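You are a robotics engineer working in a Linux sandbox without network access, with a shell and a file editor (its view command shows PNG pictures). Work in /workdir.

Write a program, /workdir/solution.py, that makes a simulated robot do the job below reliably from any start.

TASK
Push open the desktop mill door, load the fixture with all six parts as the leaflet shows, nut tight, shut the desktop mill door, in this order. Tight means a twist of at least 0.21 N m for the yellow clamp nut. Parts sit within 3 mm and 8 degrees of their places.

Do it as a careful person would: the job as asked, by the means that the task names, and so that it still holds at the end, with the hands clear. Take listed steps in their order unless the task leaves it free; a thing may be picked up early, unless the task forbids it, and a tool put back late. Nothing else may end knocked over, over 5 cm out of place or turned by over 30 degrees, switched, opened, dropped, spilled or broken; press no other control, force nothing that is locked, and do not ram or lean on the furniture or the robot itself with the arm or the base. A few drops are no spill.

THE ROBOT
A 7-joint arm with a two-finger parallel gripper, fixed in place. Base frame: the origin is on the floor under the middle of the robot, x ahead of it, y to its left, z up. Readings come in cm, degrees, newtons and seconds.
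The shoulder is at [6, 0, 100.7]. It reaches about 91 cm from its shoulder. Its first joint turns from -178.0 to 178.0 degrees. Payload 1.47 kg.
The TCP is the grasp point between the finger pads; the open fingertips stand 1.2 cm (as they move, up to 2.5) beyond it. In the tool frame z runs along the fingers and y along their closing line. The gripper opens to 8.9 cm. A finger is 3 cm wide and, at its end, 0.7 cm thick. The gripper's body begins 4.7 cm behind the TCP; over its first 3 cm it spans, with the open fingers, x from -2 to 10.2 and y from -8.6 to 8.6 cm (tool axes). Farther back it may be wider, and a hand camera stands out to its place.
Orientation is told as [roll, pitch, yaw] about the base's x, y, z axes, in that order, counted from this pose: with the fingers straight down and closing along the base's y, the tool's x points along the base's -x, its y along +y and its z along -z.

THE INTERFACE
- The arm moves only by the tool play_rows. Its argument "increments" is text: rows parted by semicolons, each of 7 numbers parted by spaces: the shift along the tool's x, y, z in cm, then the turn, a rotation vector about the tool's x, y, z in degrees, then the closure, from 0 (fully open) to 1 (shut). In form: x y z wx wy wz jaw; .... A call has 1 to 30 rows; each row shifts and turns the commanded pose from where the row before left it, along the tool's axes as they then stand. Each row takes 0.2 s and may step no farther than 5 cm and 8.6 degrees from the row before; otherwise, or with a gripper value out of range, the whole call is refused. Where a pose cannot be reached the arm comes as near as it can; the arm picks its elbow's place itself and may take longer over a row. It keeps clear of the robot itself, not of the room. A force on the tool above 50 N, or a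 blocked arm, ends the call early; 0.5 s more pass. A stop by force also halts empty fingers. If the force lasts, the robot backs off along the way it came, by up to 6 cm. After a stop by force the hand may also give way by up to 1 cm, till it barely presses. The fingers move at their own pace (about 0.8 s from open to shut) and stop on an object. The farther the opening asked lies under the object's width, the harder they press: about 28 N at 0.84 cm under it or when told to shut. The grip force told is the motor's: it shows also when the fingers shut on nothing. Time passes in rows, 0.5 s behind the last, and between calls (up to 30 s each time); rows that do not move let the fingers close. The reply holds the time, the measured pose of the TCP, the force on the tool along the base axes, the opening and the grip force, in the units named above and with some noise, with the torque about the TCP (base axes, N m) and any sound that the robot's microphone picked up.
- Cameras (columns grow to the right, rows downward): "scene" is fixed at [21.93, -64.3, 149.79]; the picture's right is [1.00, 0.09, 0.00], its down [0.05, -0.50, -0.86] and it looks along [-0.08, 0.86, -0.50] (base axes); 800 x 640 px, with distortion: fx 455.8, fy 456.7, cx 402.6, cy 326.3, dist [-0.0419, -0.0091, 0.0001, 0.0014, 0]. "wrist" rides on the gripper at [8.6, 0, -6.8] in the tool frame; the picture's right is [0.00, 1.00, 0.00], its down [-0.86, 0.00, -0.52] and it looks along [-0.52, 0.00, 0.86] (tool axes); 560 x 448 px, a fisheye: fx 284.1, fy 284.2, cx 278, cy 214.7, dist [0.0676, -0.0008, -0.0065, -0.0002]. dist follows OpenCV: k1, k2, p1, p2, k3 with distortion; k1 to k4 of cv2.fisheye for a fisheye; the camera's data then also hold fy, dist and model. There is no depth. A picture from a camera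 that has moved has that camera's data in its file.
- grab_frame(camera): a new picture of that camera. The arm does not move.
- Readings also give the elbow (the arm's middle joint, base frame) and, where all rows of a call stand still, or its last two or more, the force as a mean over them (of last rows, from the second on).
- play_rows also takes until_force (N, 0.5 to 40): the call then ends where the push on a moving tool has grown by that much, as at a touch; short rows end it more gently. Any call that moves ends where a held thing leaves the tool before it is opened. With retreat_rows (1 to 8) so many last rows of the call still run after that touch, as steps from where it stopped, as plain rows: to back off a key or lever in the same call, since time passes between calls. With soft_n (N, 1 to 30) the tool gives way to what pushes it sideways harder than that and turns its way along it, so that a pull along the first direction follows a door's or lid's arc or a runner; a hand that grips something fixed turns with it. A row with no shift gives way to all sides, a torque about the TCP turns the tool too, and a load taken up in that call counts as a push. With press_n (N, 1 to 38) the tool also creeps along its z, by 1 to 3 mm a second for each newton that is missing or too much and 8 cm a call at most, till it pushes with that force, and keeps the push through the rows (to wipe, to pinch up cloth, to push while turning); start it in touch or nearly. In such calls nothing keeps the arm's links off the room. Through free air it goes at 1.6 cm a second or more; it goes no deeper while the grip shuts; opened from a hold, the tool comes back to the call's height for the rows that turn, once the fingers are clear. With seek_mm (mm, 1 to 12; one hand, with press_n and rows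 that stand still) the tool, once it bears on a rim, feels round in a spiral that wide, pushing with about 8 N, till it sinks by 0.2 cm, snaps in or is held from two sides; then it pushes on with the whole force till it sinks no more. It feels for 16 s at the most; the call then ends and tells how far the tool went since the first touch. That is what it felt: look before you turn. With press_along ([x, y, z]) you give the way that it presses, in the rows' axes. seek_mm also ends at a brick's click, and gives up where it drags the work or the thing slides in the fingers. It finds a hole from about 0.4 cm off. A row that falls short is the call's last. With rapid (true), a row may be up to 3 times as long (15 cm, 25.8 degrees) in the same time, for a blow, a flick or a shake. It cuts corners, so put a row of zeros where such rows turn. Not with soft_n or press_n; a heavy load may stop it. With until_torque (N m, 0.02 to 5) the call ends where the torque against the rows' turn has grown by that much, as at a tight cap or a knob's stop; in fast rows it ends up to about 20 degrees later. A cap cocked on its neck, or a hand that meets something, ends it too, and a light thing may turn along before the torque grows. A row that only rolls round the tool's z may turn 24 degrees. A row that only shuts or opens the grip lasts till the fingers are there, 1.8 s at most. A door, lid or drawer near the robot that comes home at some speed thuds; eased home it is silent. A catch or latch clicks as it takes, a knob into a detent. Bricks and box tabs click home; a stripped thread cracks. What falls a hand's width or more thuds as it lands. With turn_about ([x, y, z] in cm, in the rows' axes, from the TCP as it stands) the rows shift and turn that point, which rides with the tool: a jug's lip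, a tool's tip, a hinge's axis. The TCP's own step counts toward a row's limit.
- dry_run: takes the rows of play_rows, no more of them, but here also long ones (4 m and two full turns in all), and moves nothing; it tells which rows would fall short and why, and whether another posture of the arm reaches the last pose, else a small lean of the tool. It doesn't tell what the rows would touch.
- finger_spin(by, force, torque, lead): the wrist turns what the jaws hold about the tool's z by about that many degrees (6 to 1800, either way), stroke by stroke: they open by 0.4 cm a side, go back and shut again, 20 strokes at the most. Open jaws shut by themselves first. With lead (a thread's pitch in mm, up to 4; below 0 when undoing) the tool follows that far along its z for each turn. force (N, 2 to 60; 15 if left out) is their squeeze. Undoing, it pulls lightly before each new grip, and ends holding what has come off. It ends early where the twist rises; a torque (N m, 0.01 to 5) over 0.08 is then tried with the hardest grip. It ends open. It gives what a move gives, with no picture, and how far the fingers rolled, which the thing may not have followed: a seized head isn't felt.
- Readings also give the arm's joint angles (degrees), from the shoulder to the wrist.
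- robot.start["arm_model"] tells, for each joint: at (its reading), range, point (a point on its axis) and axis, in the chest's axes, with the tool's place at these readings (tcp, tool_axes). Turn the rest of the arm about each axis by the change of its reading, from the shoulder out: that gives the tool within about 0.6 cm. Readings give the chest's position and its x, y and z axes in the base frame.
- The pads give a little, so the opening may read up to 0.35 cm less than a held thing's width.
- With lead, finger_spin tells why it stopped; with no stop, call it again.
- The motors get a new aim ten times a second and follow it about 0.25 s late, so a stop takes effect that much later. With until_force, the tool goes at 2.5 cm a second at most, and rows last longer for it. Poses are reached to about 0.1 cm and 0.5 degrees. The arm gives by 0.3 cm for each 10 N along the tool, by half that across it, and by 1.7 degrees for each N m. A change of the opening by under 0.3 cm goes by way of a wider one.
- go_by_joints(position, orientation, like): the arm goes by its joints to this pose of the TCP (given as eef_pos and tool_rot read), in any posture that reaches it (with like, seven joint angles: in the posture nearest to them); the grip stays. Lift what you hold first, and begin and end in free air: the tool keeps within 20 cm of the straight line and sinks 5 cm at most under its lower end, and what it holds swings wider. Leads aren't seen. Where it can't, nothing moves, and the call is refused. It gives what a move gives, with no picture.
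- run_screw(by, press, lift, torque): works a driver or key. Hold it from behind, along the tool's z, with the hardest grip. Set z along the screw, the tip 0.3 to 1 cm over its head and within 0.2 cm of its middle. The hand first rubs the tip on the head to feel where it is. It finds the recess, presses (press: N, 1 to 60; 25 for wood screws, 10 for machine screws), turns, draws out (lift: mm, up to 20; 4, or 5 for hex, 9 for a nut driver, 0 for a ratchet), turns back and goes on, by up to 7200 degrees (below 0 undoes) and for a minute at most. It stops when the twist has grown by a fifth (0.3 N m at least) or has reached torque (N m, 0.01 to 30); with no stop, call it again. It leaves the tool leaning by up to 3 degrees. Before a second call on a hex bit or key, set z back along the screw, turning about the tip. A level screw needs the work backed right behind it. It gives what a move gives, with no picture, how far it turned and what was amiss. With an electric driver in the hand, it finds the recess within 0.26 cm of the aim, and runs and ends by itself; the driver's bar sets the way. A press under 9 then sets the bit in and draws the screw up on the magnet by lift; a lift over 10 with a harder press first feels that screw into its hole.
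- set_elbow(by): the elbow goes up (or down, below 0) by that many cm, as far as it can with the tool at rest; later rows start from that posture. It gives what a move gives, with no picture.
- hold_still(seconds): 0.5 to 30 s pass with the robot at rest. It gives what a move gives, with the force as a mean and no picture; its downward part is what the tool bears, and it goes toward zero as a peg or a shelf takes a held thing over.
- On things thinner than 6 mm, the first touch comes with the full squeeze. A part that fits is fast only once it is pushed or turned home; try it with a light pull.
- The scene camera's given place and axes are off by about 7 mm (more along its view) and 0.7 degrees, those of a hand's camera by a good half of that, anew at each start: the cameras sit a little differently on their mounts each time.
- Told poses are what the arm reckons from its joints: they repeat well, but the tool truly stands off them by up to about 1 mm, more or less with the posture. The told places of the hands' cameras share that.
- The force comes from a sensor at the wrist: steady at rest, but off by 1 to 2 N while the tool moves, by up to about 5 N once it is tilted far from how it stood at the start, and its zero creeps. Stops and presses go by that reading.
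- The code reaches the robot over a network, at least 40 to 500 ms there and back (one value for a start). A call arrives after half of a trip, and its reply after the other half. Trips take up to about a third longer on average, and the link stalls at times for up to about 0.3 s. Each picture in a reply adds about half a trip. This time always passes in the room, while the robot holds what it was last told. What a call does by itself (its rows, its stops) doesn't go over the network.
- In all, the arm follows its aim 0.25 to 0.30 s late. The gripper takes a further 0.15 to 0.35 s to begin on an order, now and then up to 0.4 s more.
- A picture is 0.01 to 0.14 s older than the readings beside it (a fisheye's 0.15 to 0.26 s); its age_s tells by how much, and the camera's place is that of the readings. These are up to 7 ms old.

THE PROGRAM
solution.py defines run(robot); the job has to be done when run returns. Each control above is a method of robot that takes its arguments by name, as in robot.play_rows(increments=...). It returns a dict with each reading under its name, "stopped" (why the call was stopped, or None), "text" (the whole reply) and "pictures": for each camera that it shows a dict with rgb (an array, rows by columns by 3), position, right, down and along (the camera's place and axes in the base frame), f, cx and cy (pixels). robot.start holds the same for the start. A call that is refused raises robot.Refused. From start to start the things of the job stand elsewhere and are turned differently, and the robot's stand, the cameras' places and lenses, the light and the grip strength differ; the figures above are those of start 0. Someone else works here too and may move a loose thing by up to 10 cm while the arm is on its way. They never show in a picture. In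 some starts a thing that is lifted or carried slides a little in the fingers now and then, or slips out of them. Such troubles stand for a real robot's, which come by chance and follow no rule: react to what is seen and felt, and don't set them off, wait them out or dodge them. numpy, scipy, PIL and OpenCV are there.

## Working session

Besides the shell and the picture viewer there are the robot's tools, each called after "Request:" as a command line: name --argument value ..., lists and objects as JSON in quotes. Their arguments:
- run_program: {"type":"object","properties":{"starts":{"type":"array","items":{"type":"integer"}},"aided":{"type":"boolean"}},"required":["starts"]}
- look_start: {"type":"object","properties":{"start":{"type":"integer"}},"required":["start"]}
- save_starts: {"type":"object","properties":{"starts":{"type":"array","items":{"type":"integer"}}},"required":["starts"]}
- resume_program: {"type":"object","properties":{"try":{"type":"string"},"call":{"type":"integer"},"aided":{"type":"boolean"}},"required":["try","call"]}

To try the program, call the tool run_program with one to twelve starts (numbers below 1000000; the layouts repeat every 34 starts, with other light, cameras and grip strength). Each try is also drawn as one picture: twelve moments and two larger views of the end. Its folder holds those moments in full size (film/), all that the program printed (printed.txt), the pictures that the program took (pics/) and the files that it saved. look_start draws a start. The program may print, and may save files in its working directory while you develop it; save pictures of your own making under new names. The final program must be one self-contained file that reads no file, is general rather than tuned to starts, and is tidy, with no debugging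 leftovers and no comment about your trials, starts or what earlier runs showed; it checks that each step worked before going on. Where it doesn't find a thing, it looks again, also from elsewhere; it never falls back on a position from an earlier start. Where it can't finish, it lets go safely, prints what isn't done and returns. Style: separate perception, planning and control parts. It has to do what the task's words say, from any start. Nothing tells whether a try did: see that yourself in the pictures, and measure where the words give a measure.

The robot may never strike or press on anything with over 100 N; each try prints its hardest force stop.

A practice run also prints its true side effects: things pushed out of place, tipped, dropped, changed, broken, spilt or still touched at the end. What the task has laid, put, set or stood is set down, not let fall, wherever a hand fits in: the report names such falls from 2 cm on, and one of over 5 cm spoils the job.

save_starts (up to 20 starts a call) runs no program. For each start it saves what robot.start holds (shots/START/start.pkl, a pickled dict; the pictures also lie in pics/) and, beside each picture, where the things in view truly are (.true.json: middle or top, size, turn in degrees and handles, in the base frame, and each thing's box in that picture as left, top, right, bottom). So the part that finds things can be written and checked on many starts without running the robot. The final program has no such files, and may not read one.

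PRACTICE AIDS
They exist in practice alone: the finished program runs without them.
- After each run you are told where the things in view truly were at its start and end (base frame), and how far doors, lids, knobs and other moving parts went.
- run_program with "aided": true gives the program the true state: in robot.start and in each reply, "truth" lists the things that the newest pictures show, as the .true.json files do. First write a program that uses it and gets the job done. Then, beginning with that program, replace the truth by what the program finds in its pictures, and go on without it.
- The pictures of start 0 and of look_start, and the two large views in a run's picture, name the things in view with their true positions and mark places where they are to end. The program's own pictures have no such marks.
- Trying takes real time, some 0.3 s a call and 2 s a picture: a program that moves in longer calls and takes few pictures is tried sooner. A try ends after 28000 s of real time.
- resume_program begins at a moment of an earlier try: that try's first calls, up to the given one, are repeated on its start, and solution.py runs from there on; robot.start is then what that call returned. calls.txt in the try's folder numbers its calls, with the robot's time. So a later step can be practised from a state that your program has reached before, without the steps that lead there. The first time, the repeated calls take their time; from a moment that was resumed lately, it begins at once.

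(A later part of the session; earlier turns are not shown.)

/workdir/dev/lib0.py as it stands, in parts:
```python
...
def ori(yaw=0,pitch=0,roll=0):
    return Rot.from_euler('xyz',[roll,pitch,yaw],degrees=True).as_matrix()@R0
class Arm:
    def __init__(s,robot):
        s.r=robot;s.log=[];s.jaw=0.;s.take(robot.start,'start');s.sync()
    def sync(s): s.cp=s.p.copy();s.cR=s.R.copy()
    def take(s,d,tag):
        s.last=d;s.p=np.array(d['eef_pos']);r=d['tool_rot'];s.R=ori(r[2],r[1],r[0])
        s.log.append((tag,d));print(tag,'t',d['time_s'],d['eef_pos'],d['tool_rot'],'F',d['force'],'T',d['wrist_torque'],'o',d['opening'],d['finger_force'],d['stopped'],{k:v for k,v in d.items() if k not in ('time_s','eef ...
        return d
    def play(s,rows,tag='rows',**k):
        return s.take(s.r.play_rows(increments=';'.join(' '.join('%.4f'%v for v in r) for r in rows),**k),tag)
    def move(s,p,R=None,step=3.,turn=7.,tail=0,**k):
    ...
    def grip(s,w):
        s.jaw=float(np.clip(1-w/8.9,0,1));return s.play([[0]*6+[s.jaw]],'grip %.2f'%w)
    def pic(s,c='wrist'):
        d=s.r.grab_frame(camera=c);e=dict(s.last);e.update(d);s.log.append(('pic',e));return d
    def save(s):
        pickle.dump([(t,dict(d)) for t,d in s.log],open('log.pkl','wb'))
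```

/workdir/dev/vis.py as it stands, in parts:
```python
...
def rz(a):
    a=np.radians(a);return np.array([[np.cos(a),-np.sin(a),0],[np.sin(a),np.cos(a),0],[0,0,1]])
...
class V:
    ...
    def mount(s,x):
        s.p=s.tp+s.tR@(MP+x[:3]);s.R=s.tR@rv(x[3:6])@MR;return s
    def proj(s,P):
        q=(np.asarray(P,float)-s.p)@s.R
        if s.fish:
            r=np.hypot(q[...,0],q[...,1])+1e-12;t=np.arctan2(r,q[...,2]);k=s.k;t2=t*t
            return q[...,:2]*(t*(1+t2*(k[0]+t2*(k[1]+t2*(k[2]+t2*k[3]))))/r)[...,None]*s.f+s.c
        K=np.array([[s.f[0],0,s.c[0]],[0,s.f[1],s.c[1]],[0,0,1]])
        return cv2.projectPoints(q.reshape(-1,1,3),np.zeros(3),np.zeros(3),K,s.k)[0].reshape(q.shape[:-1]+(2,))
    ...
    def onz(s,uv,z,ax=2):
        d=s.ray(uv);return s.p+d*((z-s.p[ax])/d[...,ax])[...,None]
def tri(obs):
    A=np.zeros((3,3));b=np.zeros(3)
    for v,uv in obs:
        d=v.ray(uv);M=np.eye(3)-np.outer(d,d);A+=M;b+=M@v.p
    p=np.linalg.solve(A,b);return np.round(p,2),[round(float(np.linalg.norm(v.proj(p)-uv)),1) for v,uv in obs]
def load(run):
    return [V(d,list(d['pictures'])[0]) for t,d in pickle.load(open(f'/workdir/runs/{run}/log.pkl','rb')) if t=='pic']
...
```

View /workdir/dev/a.png

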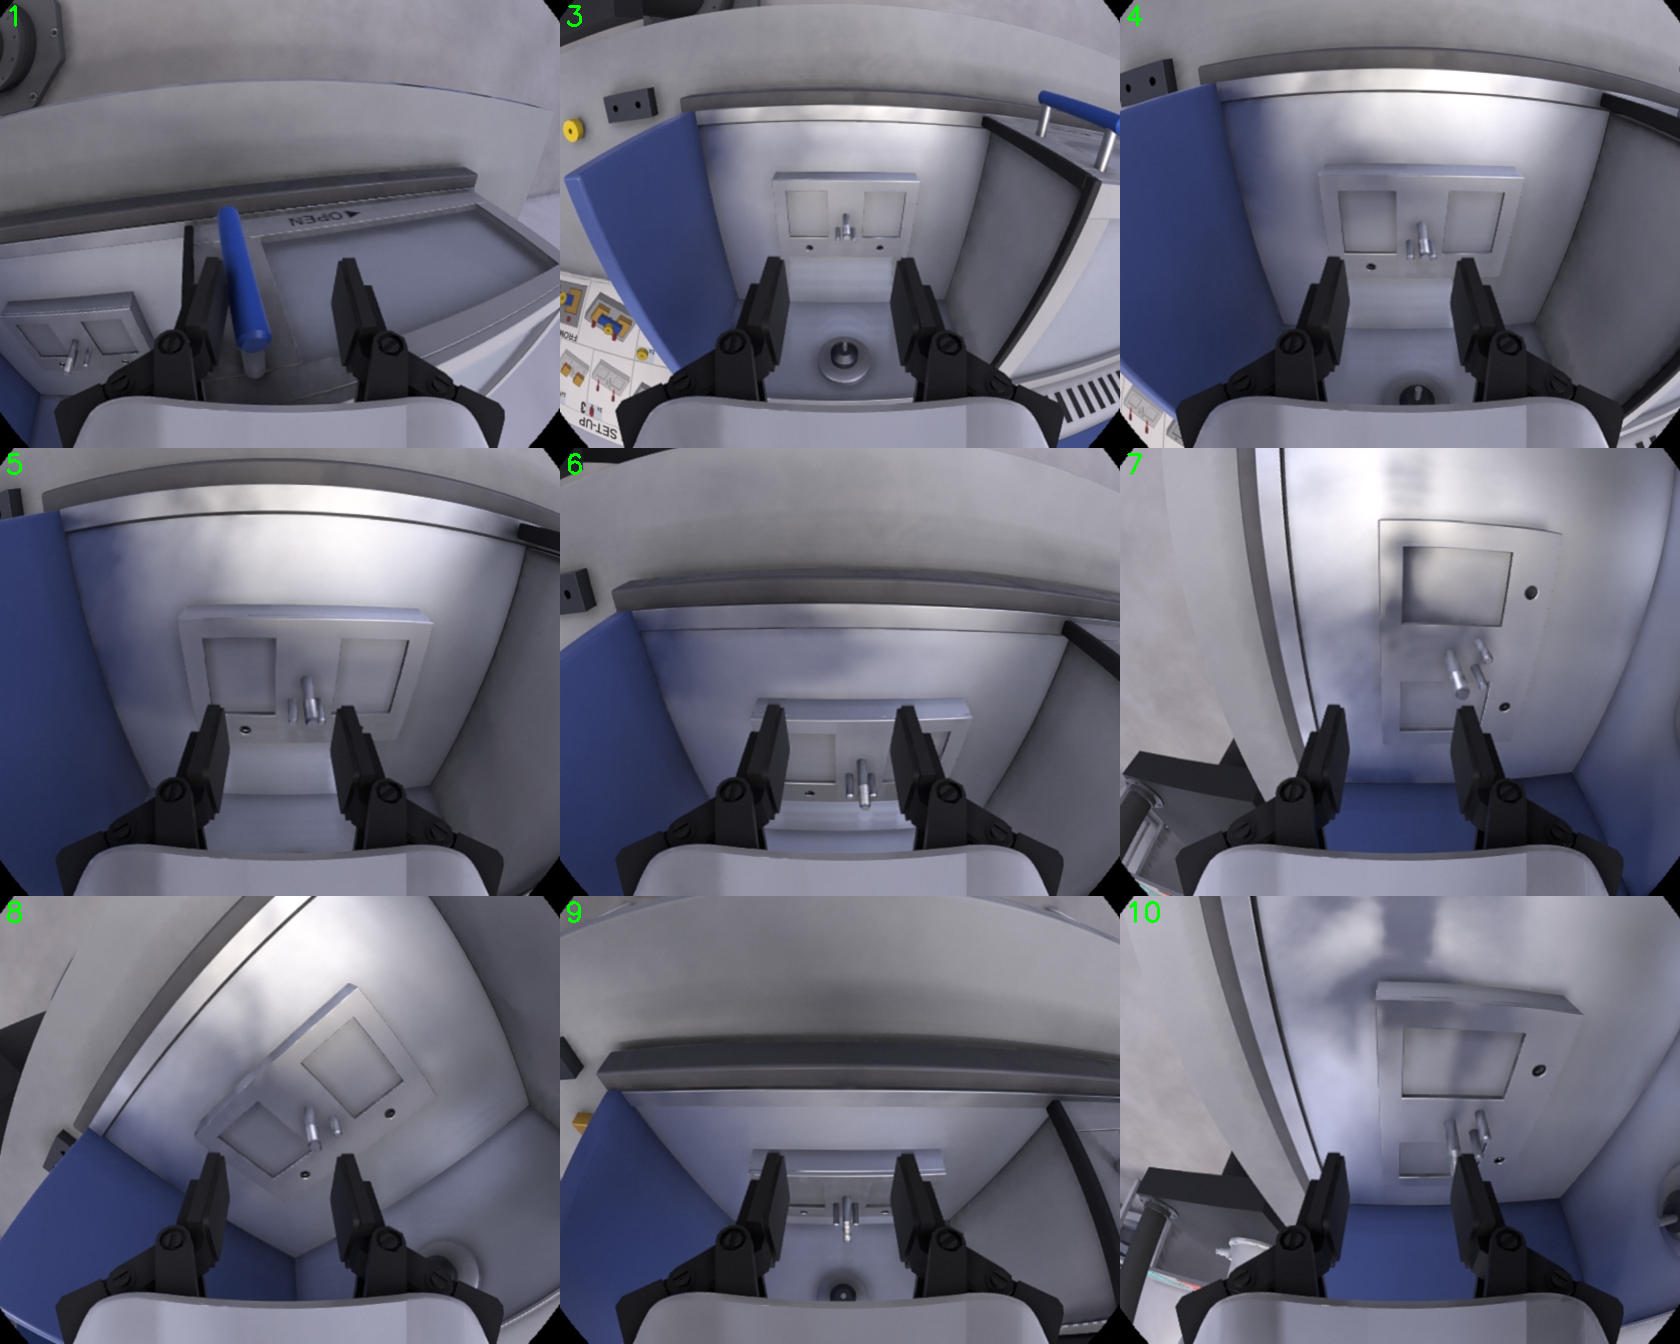

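```bash
cd /workdir; export OMP_NUM_THREADS=1 OPENBLAS_NUM_THREADS=1; cat >> dev/vis.py <<'E'
def rect(v,c,z,hx,hy,k,yaw=0):
    gx,gy=np.mgrid[hx:-hx:-1/k,hy:-hy:-1/k];P=np.stack([gx,gy,0*gx],-1)@rz(yaw).T+[c[0],c[1],z];uv=v.proj(P).astype(np.float32)
    return cv2.remap(v.rgb[:,:,::-1].copy(),uv[...,0],uv[...,1],cv2.INTER_CUBIC)
E
python3 - <<'E'
import sys;sys.path.insert(0,'dev')
from vis import *
Vs=load('006_start0');x=np.load('dev/m0.npy');[v.mount(x) for v in Vs if v.fish]
T=lambda n,*o:print(n,tri([(Vs[i],uv) for i,uv in o]))
T('holeR',(3,(250,247)),(4,(251,267)),(5,(245,282)),(6,(250,345)),(7,(384,259)),(8,(305,279)),(10,(379,264)))
T('holeL',(3,(320,247)),(7,(411,145)),(8,(390,217)),(10,(419,174)))
T('studtop',(4,(308,255)),(5,(312,273)),(6,(305,358)),(7,(342,245)),(8,(316,250)),(9,(287,343)))
T('studbot',(4,(302,225)),(5,(307,232)),(6,(302,313)),(7,(331,205)),(8,(308,214)))
T('pegR top',(4,(289,257)),(5,(292,273)),(6,(290,347)),(7,(364,238)))
T('pegL top',(6,(313,347)),(7,(368,211)),(8,(338,236)),(10,(365,242)))
T('corner FR',(3,(213,180)),(4,(199,172)),(5,(179,170)),(8,(193,238)))
T('corner FL',(3,(359,181)),(4,(402,177)),(5,(431,175)),(7,(259,72)),(8,(358,93)),(10,(257,104)))
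T('spindle tip',(3,(285,344)),(4,(297,388)),(9,(283,398)))
T('floor BL',(3,(381,302)),(4,(413,324)),(5,(431,339)),(8,(528,209)))
T('floor BR',(3,(177,300)),(4,(166,323)),(7,(452,325)),(8,(296,361)))
T('floor FL',(3,(430,128)),(4,(488,111)),(5,(526,100)),(6,(506,186)))
T('wall in top',(3,(20,177)),(3,(20,177)),(3,(20,178)))
print(Vs[3].onz((20,177),94.6),Vs[3].onz((4,180),94.6),Vs[3].onz((527,176),94.6))
ims=[]
for i in (3,4,5,7,8,10):
    im=rect(Vs[i],(41,49),79.6,6.5,9,31);im=np.clip((im.astype(float)-im.mean())*1.8+128,0,255).astype(np.uint8)
    for gx in range(-6,7,2):
        for gy in range(-8,9,2):cv2.circle(im,(int((9-gy)*31),int((6.5-gx)*31)),1,(0,0,255),-1)
    ims.append(im)
cv2.imwrite('dev/a.png',np.vstack([np.hstack(ims[:3]),np.hstack(ims[3:])]))
E
```

```text
holeR (array([45.77, 45.77, 79.92]), [0.8, 0.2, 0.5, 0.4, 0.4, 0.7, 0.5])
holeL (array([45.79, 54.34, 79.86]), [0.8, 1.1, 0.4, 0.8])
studtop (array([41.23, 50.07, 83.89]), [2.7, 1.0, 0.2, 1.4, 2.7, 1.0])
studbot (array([41.25, 50.1 , 79.86]), [0.3, 0.2, 0.2, 0.7, 1.0])
pegR top (array([43.04, 49.09, 81.87]), [0.9, 0.2, 1.2, 1.5])
pegL top (array([42.95, 50.96, 81.93]), [0.2, 1.2, 1.0, 0.2])
corner FR (array([36.73, 42.21, 79.83]), [0.9, 1.8, 1.6, 0.8])
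corner FL (array([36.92, 57.92, 79.73]), [0.5, 1.1, 0.8, 1.0, 1.7, 0.9])
spindle tip (array([54.2 , 50.02, 87.72]), [1.4, 2.3, 0.6])
floor BL (array([57.55, 65.8 , 78.38]), [2.8, 0.4, 1.7, 3.3])
floor BR (array([58.45, 33.44, 77.47]), [1.9, 2.1, 1.3, 1.3])
floor FL (array([31.13, 66.58, 77.22]), [1.2, 0.3, 3.5, 1.8])
wall in top (array([ 24.54,  48.94, 107.25]), [0.4, 0.4, 0.7])
[29.59143608 33.22651339 94.6       ] [29.70486585 31.49070232 94.6       ] [29.36182638 64.07764964 94.6       ]
```

View /workdir/dev/a.png

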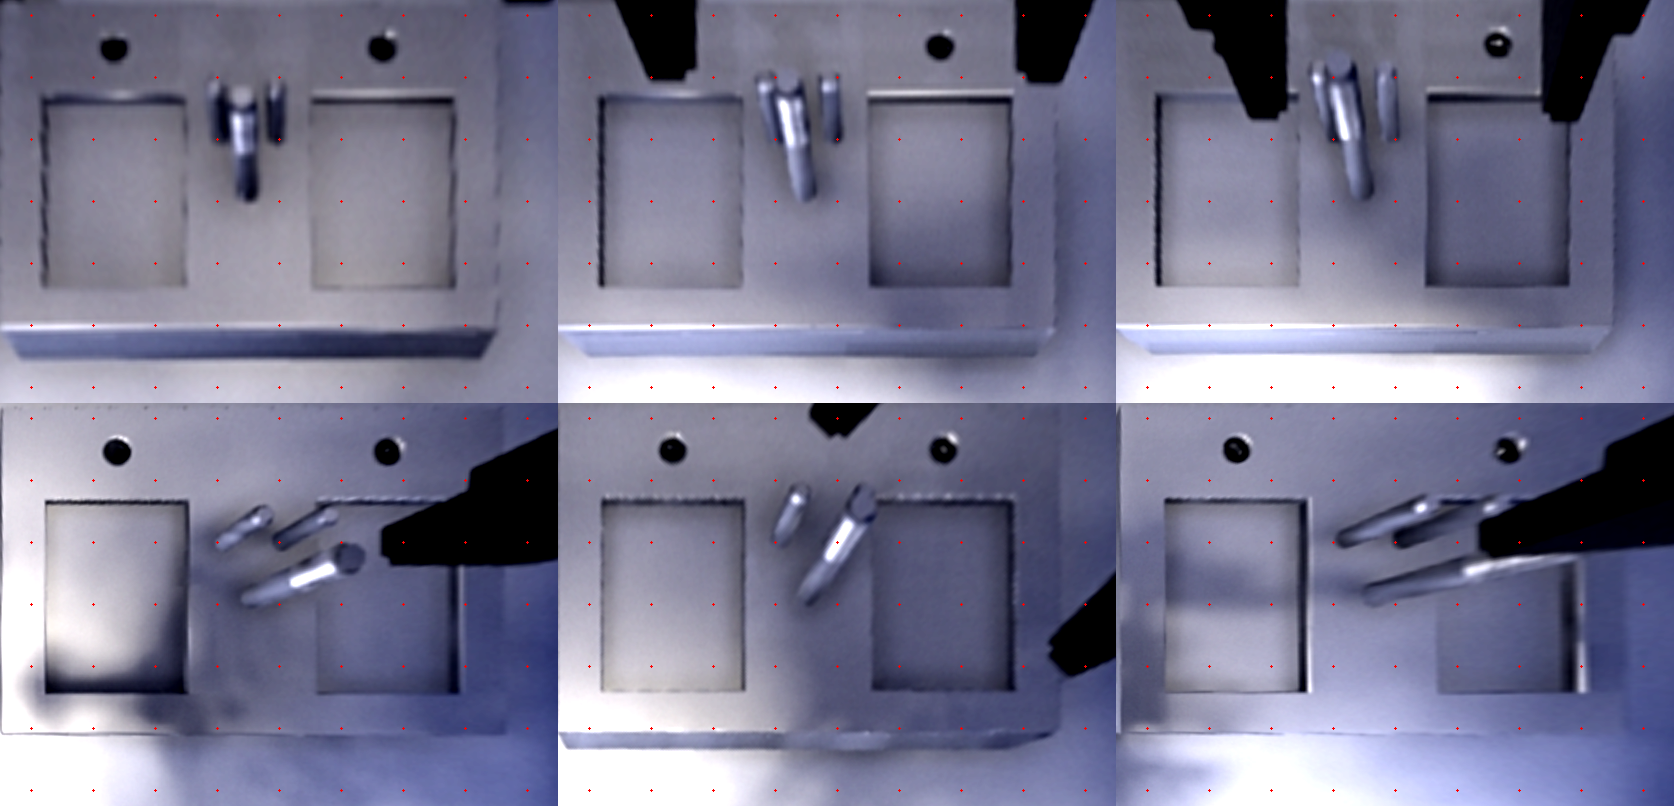

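```bash
cd /workdir; cat runs/006_start0/calls.txt | cut -c1-60 | head -18; python3 - <<'E'
s=open('dev/lib0.py').read()
s+='''
def tip(w): return 1.2+np.sqrt(5.5**2-(3.5465-(8.88-w)/2)**2)-4.204
def go(a,p,R=None,**k):
    R=a.want if R is None else R;a.want=R;a.sync();return a.move(p,R,**k)
def tcp(xy,R,w,low):
    s=abs(R[2,0]);P=np.array([xy[0],xy[1],low+1.5*s]);return P-R[:,2]*tip(w)
def tr(a,n):
    d=a.pic()
    print('   TRUTH',[(t['centre'],t['yaw'],t['tilt']) for t in d['truth'] if t['name'].endswith(n)])
'''
s=s.replace("print(tag,'t',d['time_s']","(print if s.loud else lambda *a:0)(tag,'t',d['time_s']").replace("s.r=robot;","s.r=robot;s.loud=True;").replace(",d['stopped'],{",",{")
open('dev/lib0.py','w').write(s)
E
cat > dev/e3.py <<'E'
Z=np.array([0,0,1.])
def run(robot):
    a=Arm(robot);a.jaw=1-5/8.9
    def pick(xy,R,w,low,via=()):
        a.loud=False
        go(a,[*a.p[:2],103],a.R)
        for y in via: go(a,[38,25,103],ori(y))
        p=tcp(xy,R,w,low);go(a,[p[0],p[1]-2,103],R);a.grip(w+1.6);go(a,p+[0,-2,10]);go(a,p+4*Z,tail=2);a.loud=True;go(a,p,until_force=5,tail=2);a.pic();a.grip(0);go(a,p+4*Z,tail=3);a.pic();a.loud=False;go(a,[p[0],p[1]-2,103])
    def place(xy,R,w,low,n,via=(),h=1.6,F=15):
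        for y in via: go(a,[38,35,103],ori(y))
        p=tcp(xy,R,w,low);go(a,[*p[:2],103],R);go(a,p+5*Z);go(a,p+h*Z,tail=2);a.loud=True;go(a,p+h*Z,tail=2);tr(a,n)
        print('goal',p);go(a,p-.5*Z,until_force=3,step=.15);tr(a,n)
        if F:a.play([[0]*6+[1]]*8,'press',press_n=F,seek_mm=3,press_along=list(-R[2]));tr(a,n)
    def free(w,n):
        a.grip(w+1);a.loud=False;go(a,a.p+5*Z);tr(a,n)
    try:
        pick((34.92,27.88),ori(90,-15),1.4,75.4,(-90,-180));place((45.78,54.35),ori(0,-15),1.4,80.25,'pin',(180,-90));free(1.4,'pin')
        pick((41.19,28.37),ori(90,-20),1.4,75.4,(-90,-180));place((45.78,45.77+.15),ori(0,-20),1.4,80.25,'pin',(180,-90));free(1.4,'pin')
        pick((39.46,21.58),ori(-4.1),4.4,74.65);place((41.23,54.35),ori(0),4.4,80.25,'blank',h=1);free(4.4,'blank')
        pick((50.9,26.62),ori(98.9,-12),6,74.6,(-90,-180));place((41.23,45.75),ori(-90,-12),6,80.2,'blank',(180,),h=1);free(6,'blank')
        pick((50.72,15.22),ori(-92.7),2.8,74.3);place((41.23,50.05),ori(-90),2.8,81.7,'bar',h=3,F=0);free(2.8,'bar')
        pick((29.84,10.88),ori(-30),3.2,74.5);place((41.23,50.05),ori(0),3.2,83.1,'nut',h=1.8,F=0)
    finally: a.save()
E
cat dev/lib0.py dev/e3.py > solution.py
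```

```text
1 1.9 s play_rows
2 3.3 s play_rows
3 8.0 s play_rows
4 8.1 s grab_frame
5 10.7 s play_rows
6 15.0 s play_rows
7 20.1 s play_rows
8 23.5 s play_rows
9 26.2 s play_rows
10 26.3 s grab_frame
11 26.5 s grab_frame
12 27.4 s play_rows
13 28.9 s play_rows
14 31.4 s play_rows
15 31.5 s grab_frame
16 36.2 s play_rows
17 36.4 s grab_frame
18 39.3 s play_rows
```

Request:
resume_program --try "006_start0" --call 14 --aided true

```text
start 0: the program ran to its end; ended at 304 s after 142 calls; force stops 0; side effects: desk nut is still touched; picture: runs/007_start0/film.png
truly, at the start (base frame, cm): desktop mill door middle [38.2, 49.5, 91.0], slid to 0.0 (shut 0.0, open 31.0); red stop pin middle [41.2, 28.4, 75.6], turned 164.0 degrees; red stop pin middle [34.9, 27.9, 75.6], turned -117.0 degrees; brass blank middle [50.9, 26.6, 74.9], turned 99.0 degrees; brass blank middle [39.5, 21.6, 74.9], turned 86.0 degrees; blue clamp bar middle [50.7, 15.2, 74.6], turned 87.0 degrees; yellow clamp nut middle [29.8, 10.9, 74.9], turned 10.0 degrees; stop pin holder middle [28.0, 22.5, 74.8], turned -90.0 degrees
truly, at the end (base frame, cm): desktop mill door middle [38.2, 80.5, 91.0], slid to 31.0 (shut 0.0, open 31.0); red stop pin middle [45.8, 45.7, 80.3], turned 79.0 degrees; red stop pin middle [45.8, 54.3, 80.3], turned 145.0 degrees; brass blank middle [41.2, 45.7, 80.4], turned -90.0 degrees; brass blank middle [41.2, 54.3, 80.4], turned 91.0 degrees; blue clamp bar middle [41.2, 50.1, 81.9], turned 89.0 degrees; yellow clamp nut middle [41.2, 50.0, 84.1], turned 43.0 degrees; stop pin holder middle [28.0, 22.5, 74.8], turned -90.0 degrees
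truly, parts that move: desktop mill door slides from 0 (shut) to 310 (open) mm: 0 at the start, 0 to 310 on the way, 310 at the end
 54.3, 80.4], 91.0, 0)]
grip 7.00 t 239.6 [41.08, 46.3, 83.04] [3.1, -12.7, -90.8] F [-1.9, 0.7, -0.5] T [-0.06, -0.01, 0.01] o 6.92 0.0 {'mean force': [-1.82, 0.23, -1.06]}
   TRUTH [([41.2, 45.7, 80.4], -90.0, 0), ([41.2, 54.3, 80.4], 91.0, 0)]
move [50.72 15.22 76.77] t 253.2 [50.7, 15.19, 76.84] [0.2, 0.4, -93.1] F [0.4, 0.4, 0.0] T [-0.06, 0.06, 0.01] o 4.36 0.1 {'mean force': [0.44, 0.42, -0.09]}
grip 0.00 t 255.2 [50.7, 15.18, 76.85] [0.1, 0.5, -93.1] F [0.6, 0.1, -0.1] T [-0.02, 0.08, 0.02] o 2.81 28.4 {'mean force': [0.51, 0.22, 0.03]}
move [50.72 15.22 80.77] t 256.9 [50.7, 15.22, 80.74] [0.1, -0.1, -92.6] F [0.4, 0.2, -2.4] T [-0.03, 0.05, 0.0] o 2.81 28.0 {'mean force': [0.19, 0.26, -2.13]}
move [41.23 50.05 87.17] t 266.9 [41.23, 50.0, 87.2] [0.1, -0.1, -90.0] F [0.4, 0.1, -2.0] T [-0.01, 0.05, 0.01] o 2.81 28.1 {'mean force': [0.23, 0.21, -2.19]}
   TRUTH [([41.2, 50.0, 85.0], 90.0, 1)]
goal [41.23       50.05       84.17262832]
move [41.23 50.05 83.67] t 271.6 [41.23, 50.06, 84.6] [0.1, -0.1, -90.0] F [0.4, 0.6, -2.1] T [-0.11, 0.06, 0.01] o 2.81 28.5 {'stopped in row 20': "the force on the tool changed by as much as was asked; the commanded pose now lies on the row's line, as far along as the tool got"}
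   TRUTH [([41.2, 50.1, 82.4], 90.0, 1)]
grip 3.80 t 273.1 [41.24, 50.07, 84.62] [0.1, -0.1, -90.0] F [0.4, 0.4, -0.1] T [-0.07, 0.06, 0.01] o 3.76 0.0 {'mean force': [0.31, 0.43, -0.63]}
   TRUTH [([41.2, 50.1, 81.9], 89.0, 0)]
move [29.84 10.88 76.95] t 287.1 [29.92, 10.87, 76.92] [-0.2, 0.0, -30.0] F [0.6, 0.4, 0.1] T [-0.07, 0.08, 0.01] o 4.76 0.0 {'mean force': [0.71, 0.28, 0.12]}
grip 0.00 t 288.6 [29.89, 10.87, 76.89] [-0.2, 0.0, -30.0] F [0.3, 0.2, 0.1] T [-0.03, 0.05, 0.01] o 3.16 28.2 {'mean force': [0.4, 0.14, 0.05]}
move [29.84 10.88 80.95] t 290.2 [29.81, 10.86, 80.98] [0.1, -0.2, -30.0] F [0.5, 0.2, -0.6] T [-0.04, 0.07, 0.0] o 3.16 27.8 {'mean force': [0.16, 0.29, -0.08]}
move [41.23 50.05 87.35] t 300.8 [41.25, 49.99, 87.41] [-0.2, -0.1, 0.3] F [0.6, 0.1, -0.2] T [-0.03, 0.08, 0.0] o 3.12 28.0 {'mean force': [0.46, 0.25, -0.3]}
   TRUTH [([41.2, 50.0, 85.4], 43.0, 1)]
goal [41.23       50.05       85.55043469]
move [41.23 50.05 85.05] t 303.7 [41.18, 50.0, 86.12] [-0.3, -0.1, 0.4] F [0.2, 0.2, 0.2] T [-0.06, 0.04, 0.02] o 3.12 28.0 {'stopped in row 10': "the force on the tool changed by as much as was asked; the commanded pose now lies on the row's line, as far along as the tool got"}
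   TRUTH [([41.2, 50.0, 84.1], 43.0, 0)]
```

```bash
cd /workdir; export OMP_NUM_THREADS=1 OPENBLAS_NUM_THREADS=1; head -52 runs/007_start0/printed.txt | sed -E "s/\{'mean force[^}]*\]\}//; s/; the commanded pose.*//; s/the force on the tool changed by as much as was asked/F/; s/ t [0-9.]+//; s/ T \[[^]]*\]//; s/, /,/g" | grep -v "^grip 0\|^start" | awk '!/^move \[(34|41.19|39|50)/' ; tail -2 runs/007_start0/calls.txt; python3 - <<'E'
import sys;sys.path.insert(0,'dev')
from vis import *
Vs=load('007_start0')
ims=[v.rgb[110:400,90:470,::-1].copy() for v in Vs]
for i,im in enumerate(ims):cv2.putText(im,str(i),(5,25),0,0.9,(0,255,0),2)
print(len(ims))
cv2.imwrite('dev/a.png',np.vstack([np.hstack([ims[j] for j in r]) for r in ((1,2,4,13),(14,17,20,25),(26,28,31,32))]))
E
```

```text
move [45.13 54.35 84.65] [45.07,54.32,84.74] [-0.3,-15.0,0.3] F [0.2,-0.1,-0.1] o 1.36 27.8 
   TRUTH [([41.2,28.4,75.6],164.0,0),([45.8,54.3,82.1],145.0,1)]
goal [45.13486892 54.35       83.04589055]
move [45.13 54.35 82.55] [45.18,54.32,83.95] [0.2,-14.9,-0.3] F [-0.2,0.0,-0.2] o 1.36 28.4 {'stopped in row 8': "F
   TRUTH [([41.2,28.4,75.6],164.0,0),([45.8,54.3,81.4],145.0,0)]
press [45.03,54.17,82.86] [2.4,-16.7,-1.2] F [0.6,-0.1,0.8] o 1.36 27.9 {'mean force': [0.17,-0.44,7.24],'the tool went since the first touch': [-0.12,-0.16,-0.04],'stopped in row 8': 'it sank and bears again,or is held from two sides
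   TRUTH [([41.2,28.4,75.6],164.0,0),([45.8,54.3,80.3],145.0,1)]
grip 2.40 [45.03,54.17,82.86] [2.4,-16.7,-1.2] F [0.4,0.2,0.4] o 2.36 0.1 
   TRUTH [([41.2,28.4,75.6],164.0,0),([45.8,54.3,80.3],145.0,0)]
move [44.93 45.92 84.71] [44.9,45.91,84.66] [-0.1,-19.9,0.4] F [0.6,0.2,-0.2] o 1.36 27.8 
   TRUTH [([45.7,45.9,81.9],78.0,0),([45.8,54.3,80.3],145.0,0)]
goal [44.92748226 45.92       83.10530344]
move [44.93 45.92 82.61] [44.93,45.92,84.3] [-0.1,-19.9,0.4] F [0.4,0.1,0.3] o 1.36 28.4 {'stopped in row 6': "F
   TRUTH [([45.8,45.9,81.5],78.0,0),([45.8,54.3,80.3],145.0,0)]
press [44.89,45.62,83.04] [0.6,-21.1,0.0] F [-0.2,0.2,1.0] o 1.36 28.0 {'mean force': [0.27,0.05,6.97],'the tool went since the first touch': [-0.07,-0.36,-1.24],'stopped in row 8': 'it sank and bears again,or is held from two sides
   TRUTH [([45.8,45.7,80.3],78.0,0),([45.8,54.3,80.3],145.0,0)]
grip 2.40 [44.91,45.63,83.03] [0.6,-21.1,0.0] F [0.4,0.5,-0.1] o 2.36 0.0 
   TRUTH [([45.8,45.7,80.3],78.0,0),([45.8,54.3,80.3],145.0,0)]
move [41.23 54.35 83.59] [41.2,54.37,83.61] [-0.1,-0.1,-0.1] F [-0.1,0.3,-3.9] o 4.4 28.1 
   TRUTH [([50.9,26.6,74.9],99.0,0),([41.2,54.4,81.5],90.0,0)]
goal [41.23       54.35       82.58857033]
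move [41.23 54.35 82.09] [41.22,54.36,82.5] [0.1,0.0,-0.1] F [0.3,0.4,-2.9] o 4.4 28.2 {'stopped in row 10': "F
   TRUTH [([50.9,26.6,74.9],99.0,0),([41.3,54.4,80.4],90.0,0)]
press [41.17,54.3,82.49] [0.1,0.1,1.1] F [3.1,-1.8,7.3] o 4.4 27.7 
   TRUTH [([50.9,26.6,74.9],99.0,0),([41.2,54.3,80.4],91.0,0)]
grip 5.40 [41.14,54.44,82.54] [0.2,0.1,1.2] F [0.8,2.9,-1.1] o 5.32 0.0 
   TRUTH [([50.9,26.6,74.9],99.0,0),([41.2,54.3,80.4],91.0,0)]
move [41.23 46.18 83.54] [41.22,46.19,83.5] [-0.1,-12.1,-90.0] F [-0.3,0.3,-4.1] o 6.0 27.3 
   TRUTH [([41.2,45.8,81.1],-90.0,1),([41.2,54.3,80.4],91.0,0)]
goal [41.23       46.18175272 82.54310438]
move [41.23 46.18 82.04] [41.26,46.19,83.22] [0.0,-12.1,-90.0] F [-0.2,0.1,-2.3] o 6.0 27.8 {'stopped in row 5': "F
   TRUTH [([41.3,45.8,80.8],-90.0,1),([41.2,54.3,80.4],91.0,0)]
press [41.11,46.2,83.01] [3.1,-12.7,-90.8] F [-0.9,0.7,-2.4] o 6.0 27.5 {'mean force': [-1.35,-0.62,4.17],'the tool went since the first touch': [-0.15,-0.07,-0.19],'stopped in row 8': 'it sank and bears again,or is held from two sides
   TRUTH [([41.2,45.7,80.6],-90.0,3),([41.2,54.3,80.4],91.0,0)]
grip 7.00 [41.08,46.3,83.04] [3.1,-12.7,-90.8] F [-1.9,0.7,-0.5] o 6.92 0.0 
   TRUTH [([41.2,45.7,80.4],-90.0,0),([41.2,54.3,80.4],91.0,0)]
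155 303.7 s play_rows
156 303.8 s grab_frame
33
```

View /workdir/dev/a.png

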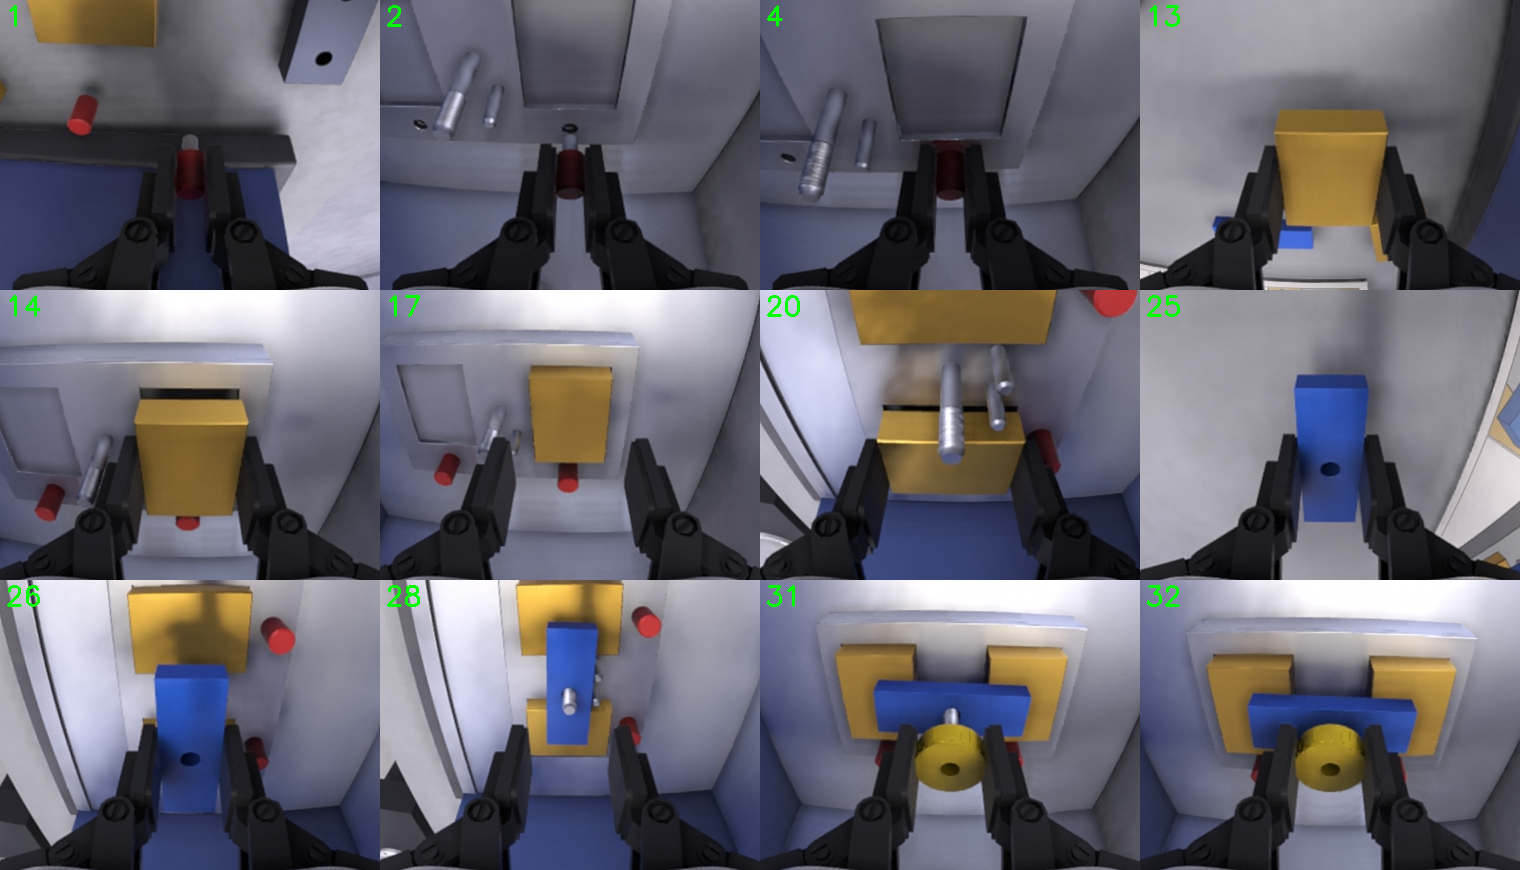

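```bash
cd /workdir; cat > dev/e4.py <<'E'
Z=np.array([0,0,1.])
def run(robot):
    a=Arm(robot);a.jaw=1
    try:
        for i in range(4):
            d=a.take(robot.finger_spin(by=720,force=15,torque=0.3,lead=1.25),'spin');print(d['joint angles'],d['stopped']);tr(a,'nut')
            if d['stopped']:break
        print(d['text'])
    finally: a.save()
E
cat dev/lib0.py dev/e4.py > solution.py
```

```text
(no output)
```

Request:
resume_program --try "007_start0" --call 156 --aided true

```text
start 0: the program ran to its end; ended at 338 s after 2 calls; force stops 0; side effects: none; picture: runs/008_start0/film.png
truly, at the start (base frame, cm): desktop mill door middle [38.2, 49.5, 91.0], slid to 0.0 (shut 0.0, open 31.0); red stop pin middle [41.2, 28.4, 75.6], turned 164.0 degrees; red stop pin middle [34.9, 27.9, 75.6], turned -117.0 degrees; brass blank middle [50.9, 26.6, 74.9], turned 99.0 degrees; brass blank middle [39.5, 21.6, 74.9], turned 86.0 degrees; blue clamp bar middle [50.7, 15.2, 74.6], turned 87.0 degrees; yellow clamp nut middle [29.8, 10.9, 74.9], turned 10.0 degrees; stop pin holder middle [28.0, 22.5, 74.8], turned -90.0 degrees
truly, at the end (base frame, cm): desktop mill door middle [38.2, 80.5, 91.0], slid to 31.0 (shut 0.0, open 31.0); brass blank middle [50.9, 26.6, 74.9], turned 99.0 degrees; brass blank middle [39.5, 21.6, 74.9], turned 86.0 degrees; blue clamp bar middle [50.7, 15.2, 74.6], turned 87.0 degrees; yellow clamp nut middle [29.8, 10.9, 74.9], turned 10.0 degrees; stop pin holder middle [28.0, 22.5, 74.8], turned -90.0 degrees
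truly, parts that move: desktop mill door slides from 0 (shut) to 310 (open) mm: 0 at the start, 0 to 310 on the way, 310 at the end
start t 335.1 [35.28, 42.77, 91.97] [-1.2, 14.8, -49.0] F [1.2, -0.1, 0.3] T [-0.01, 0.16, 0.04] o 0.0 20.3 {'taken': ''}
spin t 337.3 [35.28, 42.78, 91.98] [-1.2, 14.8, -49.0] F [1.1, 0.0, 0.2] T [-0.02, 0.16, 0.04] o 0.0 19.8 {'mean force': [1.22, 0.09, 0.21], 'fingers rolled': 0.0, 'strokes': 0}
[164.8, -82.9, -75.0, 107.3, -68.7, 90.8, -35.9] the jaws are shut, and hold nothing
   TRUTH [([29.8, 10.9, 74.9], 10.0, 0)]
time_s: 337.3
eef_pos: [35.28, 42.78, 91.98]
tool_rot: [-1.2, 14.8, -49.0]
force: [1.1, 0.0, 0.2]
mean force: [1.22, 0.09, 0.21]
wrist_torque: [-0.02, 0.16, 0.04]
opening: 0.0
finger_force: 19.8
joint angles: [164.8, -82.9, -75.0, 107.3, -68.7, 90.8, -35.9]
elbow: [35.21, -2.71, 105.69]
chest position: [-0.0, -0.01, 100.71]
chest axes: [[1.0, 0.0, 0.0], [0.0, 1.0, 0.0], [0.0, 0.0, 1.0]]
fingers rolled: 0.0
strokes: 0
stopped: the jaws are shut, and hold nothing
```

View /workdir/runs/008_start0/film.png

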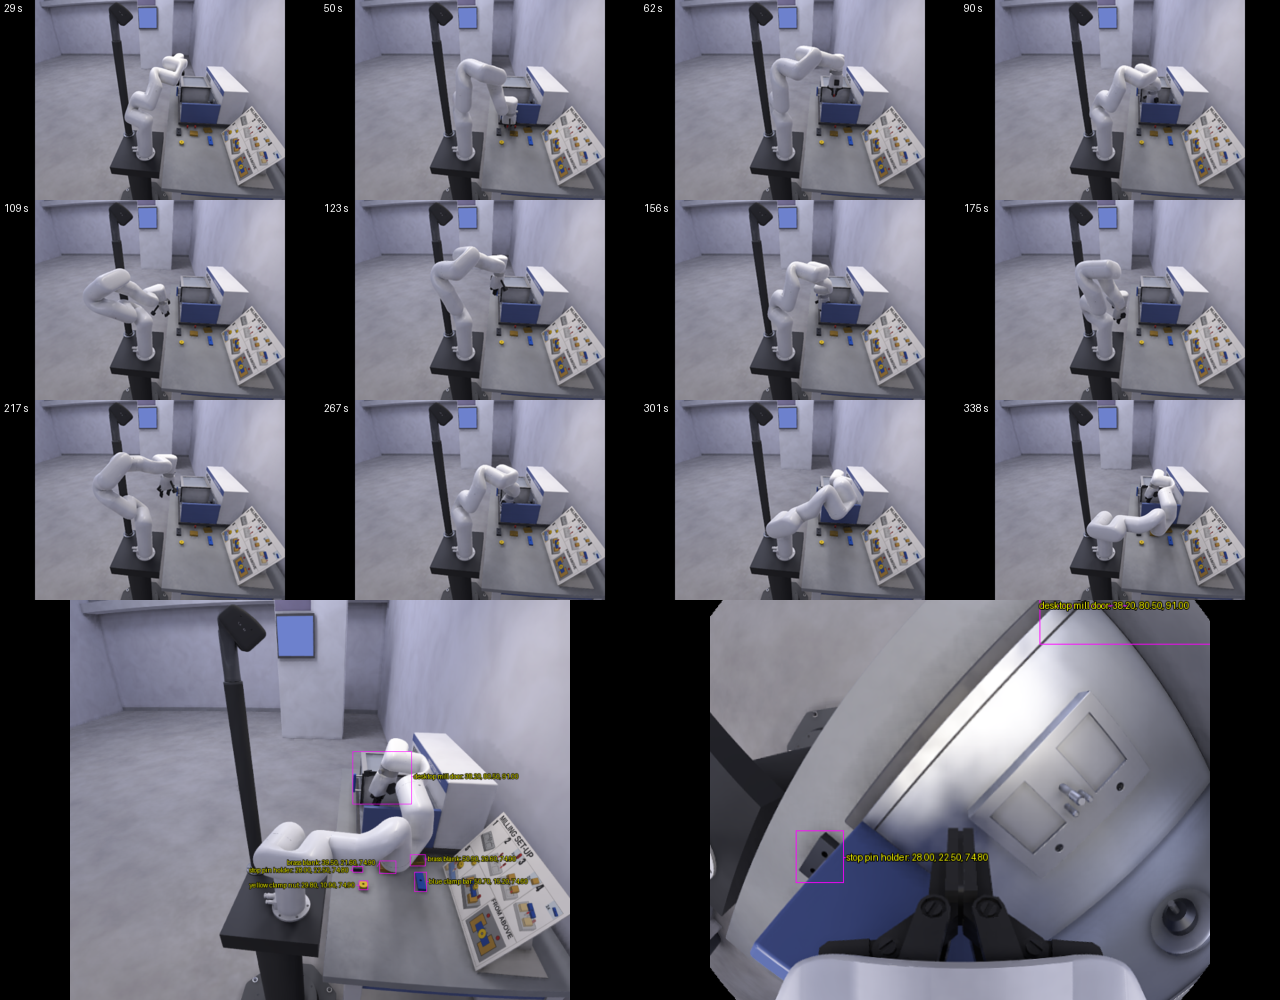

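```bash
cd /workdir; paste <(sed -n 13,34p runs/007_start0/calls.txt) <(sed -n 13,34p runs/008_start0/calls.txt); python3 - <<'E'
import pickle
L=pickle.load(open('runs/007_start0/log.pkl','rb'))
for t,d in L[:20]:print(t[:26],d['time_s'],d['tool_rot'],d['joint angles'],d.get("joints allow a turn about the tool's z of"))
print(pickle.load(open('runs/008_start0/log.pkl','rb'))[0][1]['text'][:300])
E
```

```text
13 28.9 s play_rows	13 28.9 s play_rows
14 31.4 s play_rows	14 31.4 s play_rows
15 32.4 s play_rows	15 32.4 s play_rows
16 35.7 s play_rows	16 35.7 s play_rows
17 39.0 s play_rows	17 39.0 s play_rows
18 42.5 s play_rows	18 42.5 s play_rows
19 43.8 s play_rows	19 43.8 s play_rows
20 45.5 s play_rows	20 45.5 s play_rows
21 47.1 s play_rows	21 47.1 s play_rows
22 49.9 s play_rows	22 49.9 s play_rows
23 50.0 s grab_frame	23 50.0 s grab_frame
24 51.5 s play_rows	24 51.5 s play_rows
25 53.2 s play_rows	25 53.2 s play_rows
26 53.3 s grab_frame	26 53.3 s grab_frame
27 55.5 s play_rows	27 55.5 s play_rows
28 59.0 s play_rows	28 59.0 s play_rows
29 62.3 s play_rows	29 62.3 s play_rows
30 65.8 s play_rows	30 64.4 s play_rows
31 67.4 s play_rows	31 66.0 s play_rows
32 68.9 s play_rows	32 67.5 s play_rows
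33 70.2 s play_rows	33 68.8 s play_rows
34 70.3 s grab_frame	34 68.9 s grab_frame
start 31.4 [0.5, -0.3, 0.0] [48.9, 17.6, 13.6, 89.9, -4.3, 72.5, -116.8] [300.0, -60.0]
move [ 33.98  49.1  103.   32.4 [0.5, -0.3, 0.0] [48.8, 17.2, 13.9, 85.4, -4.2, 77.3, -116.9] [300.0, -60.0]
move [ 38.  25. 103.] 35.7 [-0.1, 0.2, -89.9] [38.6, -14.0, -0.7, 121.3, 0.0, 72.6, -52.2] [230.0, -130.0]
move [ 38.  25. 103.] 39.0 [0.1, -0.1, -179.8] [28.3, -13.8, 8.7, 120.8, 2.2, 73.0, 35.9] [140.0, -220.0]
move [ 34.92  25.23 103.   42.5 [0.1, -14.7, 89.9] [18.7, -26.1, 13.3, 133.4, 20.2, 65.7, 113.7] [80.0, -360.0]
grip 3.00 43.8 [0.0, -14.7, 89.9] [18.7, -26.3, 13.3, 133.6, 20.3, 65.6, 113.8] [80.0, -360.0]
move [34.92 25.23 88.2 ] 45.5 [-0.1, -15.0, 90.0] [20.2, -15.1, 16.6, 149.8, 26.7, 38.5, 106.4] [70.0, -350.0]
move [34.92 27.23 82.2 ] 47.1 [-0.2, -15.1, 90.0] [21.9, -3.1, 19.2, 150.4, 29.6, 25.3, 105.3] [70.0, -280.0]
move [34.92 27.23 78.2 ] 49.9 [0.3, -15.1, 89.8] [22.3, 4.8, 19.9, 150.6, 33.5, 17.7, 100.8] [70.0, -350.0]
pic 49.9 [0.3, -15.1, 89.8] [22.3, 4.8, 19.9, 150.6, 33.5, 17.7, 100.8] [70.0, -350.0]
grip 0.00 51.5 [0.3, -15.1, 89.8] [22.3, 4.8, 19.8, 150.6, 33.5, 17.7, 100.8] [70.0, -350.0]
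move [34.92 27.23 82.2 ] 53.2 [-0.1, -15.1, 90.4] [22.0, -3.1, 19.2, 150.4, 29.8, 25.4, 104.6] [70.0, -280.0]
pic 53.2 [-0.1, -15.1, 90.4] [22.0, -3.1, 19.2, 150.4, 29.8, 25.4, 104.6] [70.0, -280.0]
move [ 34.92  25.23 103.   55.5 [0.0, -14.9, 89.7] [19.4, -26.1, 12.7, 133.6, 20.1, 65.4, 114.1] [80.0, -360.0]
move [ 38.  35. 103.] 59.0 [0.0, 0.1, 179.8] [29.9, -0.9, 17.6, 107.5, 0.2, 73.3, 47.6] [120.0, -220.0]
move [ 38.  35. 103.] 62.3 [-0.1, -0.1, -89.9] [30.0, -0.8, 17.4, 107.5, 0.3, 73.4, -42.8] [210.0, -130.0]
move [ 45.13  54.35 103.   65.8 [0.0, -15.1, 0.3] [43.0, 36.9, 26.8, 60.9, -29.7, 79.5, -112.2] [300.0, -70.0]
move [45.13 54.35 88.05] 67.4 [0.4, -15.0, -0.4] [40.3, 40.4, 24.8, 79.5, -33.8, 58.8, -104.2] [320.0, -80.0]
move [45.13 54.35 84.65] 68.9 [-0.3, -15.0, 0.3] [40.8, 43.2, 23.8, 80.8, -35.6, 55.6, -102.9] [320.0, -80.0]
move [45.13 54.35 84.65] 70.2 [-0.3, -15.0, 0.3] [40.8, 43.0, 23.8, 80.8, -35.5, 55.8, -103.0] [320.0, -80.0]
taken
```

```bash
cd /workdir; cat > dev/e5.py <<'E'
def run(robot):
    a=Arm(robot);a.jaw=1
    try:
        print(robot.start['text'][-400:],robot.start['stopped'])
        tr(a,'pin');a.grip(8.9);go(a,[36,45,103],ori(0));tr(a,'pin');go(a,[36,22,103],ori(0));tr(a,'pin')
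    finally: a.save()
E
cat dev/lib0.py dev/e5.py > solution.py
```

```text
(no output)
```

Request:
resume_program --try "007_start0" --call 30 --aided true

```text
start 0: the program ran to its end; ended at 72 s after 6 calls; force stops 0; side effects: none; picture: runs/009_start0/film.png
truly, at the start (base frame, cm): desktop mill door middle [38.2, 49.5, 91.0], slid to 0.0 (shut 0.0, open 31.0); red stop pin middle [41.2, 28.4, 75.6], turned 164.0 degrees; red stop pin middle [34.9, 27.9, 75.6], turned -117.0 degrees; brass blank middle [50.9, 26.6, 74.9], turned 99.0 degrees; brass blank middle [39.5, 21.6, 74.9], turned 86.0 degrees; blue clamp bar middle [50.7, 15.2, 74.6], turned 87.0 degrees; yellow clamp nut middle [29.8, 10.9, 74.9], turned 10.0 degrees; stop pin holder middle [28.0, 22.5, 74.8], turned -90.0 degrees
truly, at the end (base frame, cm): desktop mill door middle [38.2, 80.5, 91.0], slid to 31.0 (shut 0.0, open 31.0); red stop pin middle [41.2, 28.4, 75.6], turned 164.0 degrees; brass blank middle [50.9, 26.6, 74.9], turned 99.0 degrees; brass blank middle [39.5, 21.6, 74.9], turned 86.0 degrees; blue clamp bar middle [50.7, 15.2, 74.6], turned 87.0 degrees; yellow clamp nut middle [29.8, 10.9, 74.9], turned 10.0 degrees; stop pin holder middle [28.0, 22.5, 74.8], turned -90.0 degrees; leaflet middle [69.7, 2.9, 87.3], turned -93.0 degrees
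truly, parts that move: desktop mill door slides from 0 (shut) to 310 (open) mm: 0 at the start, 0 to 310 on the way, 310 at the end
start t 65.3 [52.2, 50.03, 103.01] [0.1, -15.1, -23.0] F [-0.1, -0.1, 0.2] T [0.01, -0.02, 0.01] o 0.0 22.2 
3
eef_pos: [52.2, 50.03, 103.01]
tool_rot: [0.1, -15.1, -23.0]
force: [-0.1, -0.1, 0.2]
wrist_torque: [0.01, -0.02, 0.01]
opening: 0.0
finger_force: 22.2
joint angles: [43.4, 47.3, 22.8, 41.3, -31.5, 91.1, -99.4]
elbow: [22.59, 18.5, 117.0]
joints allow a turn about the tool's z of: [280.0, -80.0]
chest position: [-0.0, -0.01, 100.71]
chest axes: [[1.0, 0.0, 0.0], [0.0, 1.0, 0.0], [0.0, 0.0, 1.0]] None
   TRUTH [([41.2, 28.4, 75.6], 164.0, 0), ([35.0, 35.3, 78.2], -136.0, 90)]
grip 8.90 t 67.2 [52.22, 50.01, 103.02] [0.1, -15.1, -23.0] F [-0.3, -0.2, 0.1] T [0.03, -0.04, 0.02] o 8.88 0.0 {'mean force': [-0.24, -0.11, -0.03]}
move [ 36.  45. 103.] t 69.0 [35.94, 45.02, 103.02] [-0.3, -0.1, -0.2] F [0.1, 0.0, 0.4] T [-0.01, 0.0, 0.0] o 8.88 0.1 
   TRUTH [([41.2, 28.4, 75.6], 164.0, 0), ([35.0, 35.3, 78.2], -136.0, 90)]
move [ 36.  22. 103.] t 71.5 [36.01, 21.91, 102.92] [0.2, 0.1, -0.1] F [0.1, 0.1, 0.5] T [-0.04, 0.02, 0.0] o 8.88 0.1 
   TRUTH [([41.2, 28.4, 75.6], 164.0, 0), ([35.0, 35.3, 78.2], -136.0, 90)]
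```

```bash
cd /workdir; export OMP_NUM_THREADS=1 OPENBLAS_NUM_THREADS=1; cat > dev/e6.py <<'E'
def run(robot):
    a=Arm(robot);a.loud=False
    try:
        go(a,[35,-25,118],ori(-90))
        for p,R,w in (([18,-42,112],ori(-120),8.9),([18,-42,112],ori(-210),8.9),([18,-42,112],ori(-300),3),([18,-42,112],ori(-120,30),3),([18,-42,112],ori(-210,0,-25),3)):
            a.grip(w);go(a,p,R,tail=2);a.pic('scene')
            if R[0,0]<-.4 and R[1,0]<-.4: go(a,p,ori(-210))
        a.grip(8.9)
        go(a,[16,-45,98],ori(-150))
        for p,R in (([14,-48,96],ori(-110)),([14,-50,85],ori(-110)),([14,-44,85],ori(-110)),([12,-44,90],ori(-180)),([12,-40,90],ori(-270)),([16,-42,90],ori(-360)),([12,-42,88],ori(-300,20)),([12,-42,88],ori(-200,-20)),([12,-44,88],ori(-120,20))):
            go(a,p,R,tail=2);a.pic()
        go(a,[12,-42,84],ori(-180))
        for w in (8.9,6,3,0):
            a.grip(w);a.play([[0]*6+[a.jaw]]*2);a.pic()
    finally: a.save()
E
cat dev/lib0.py dev/e6.py > solution.py
```

```text
(no output)
```

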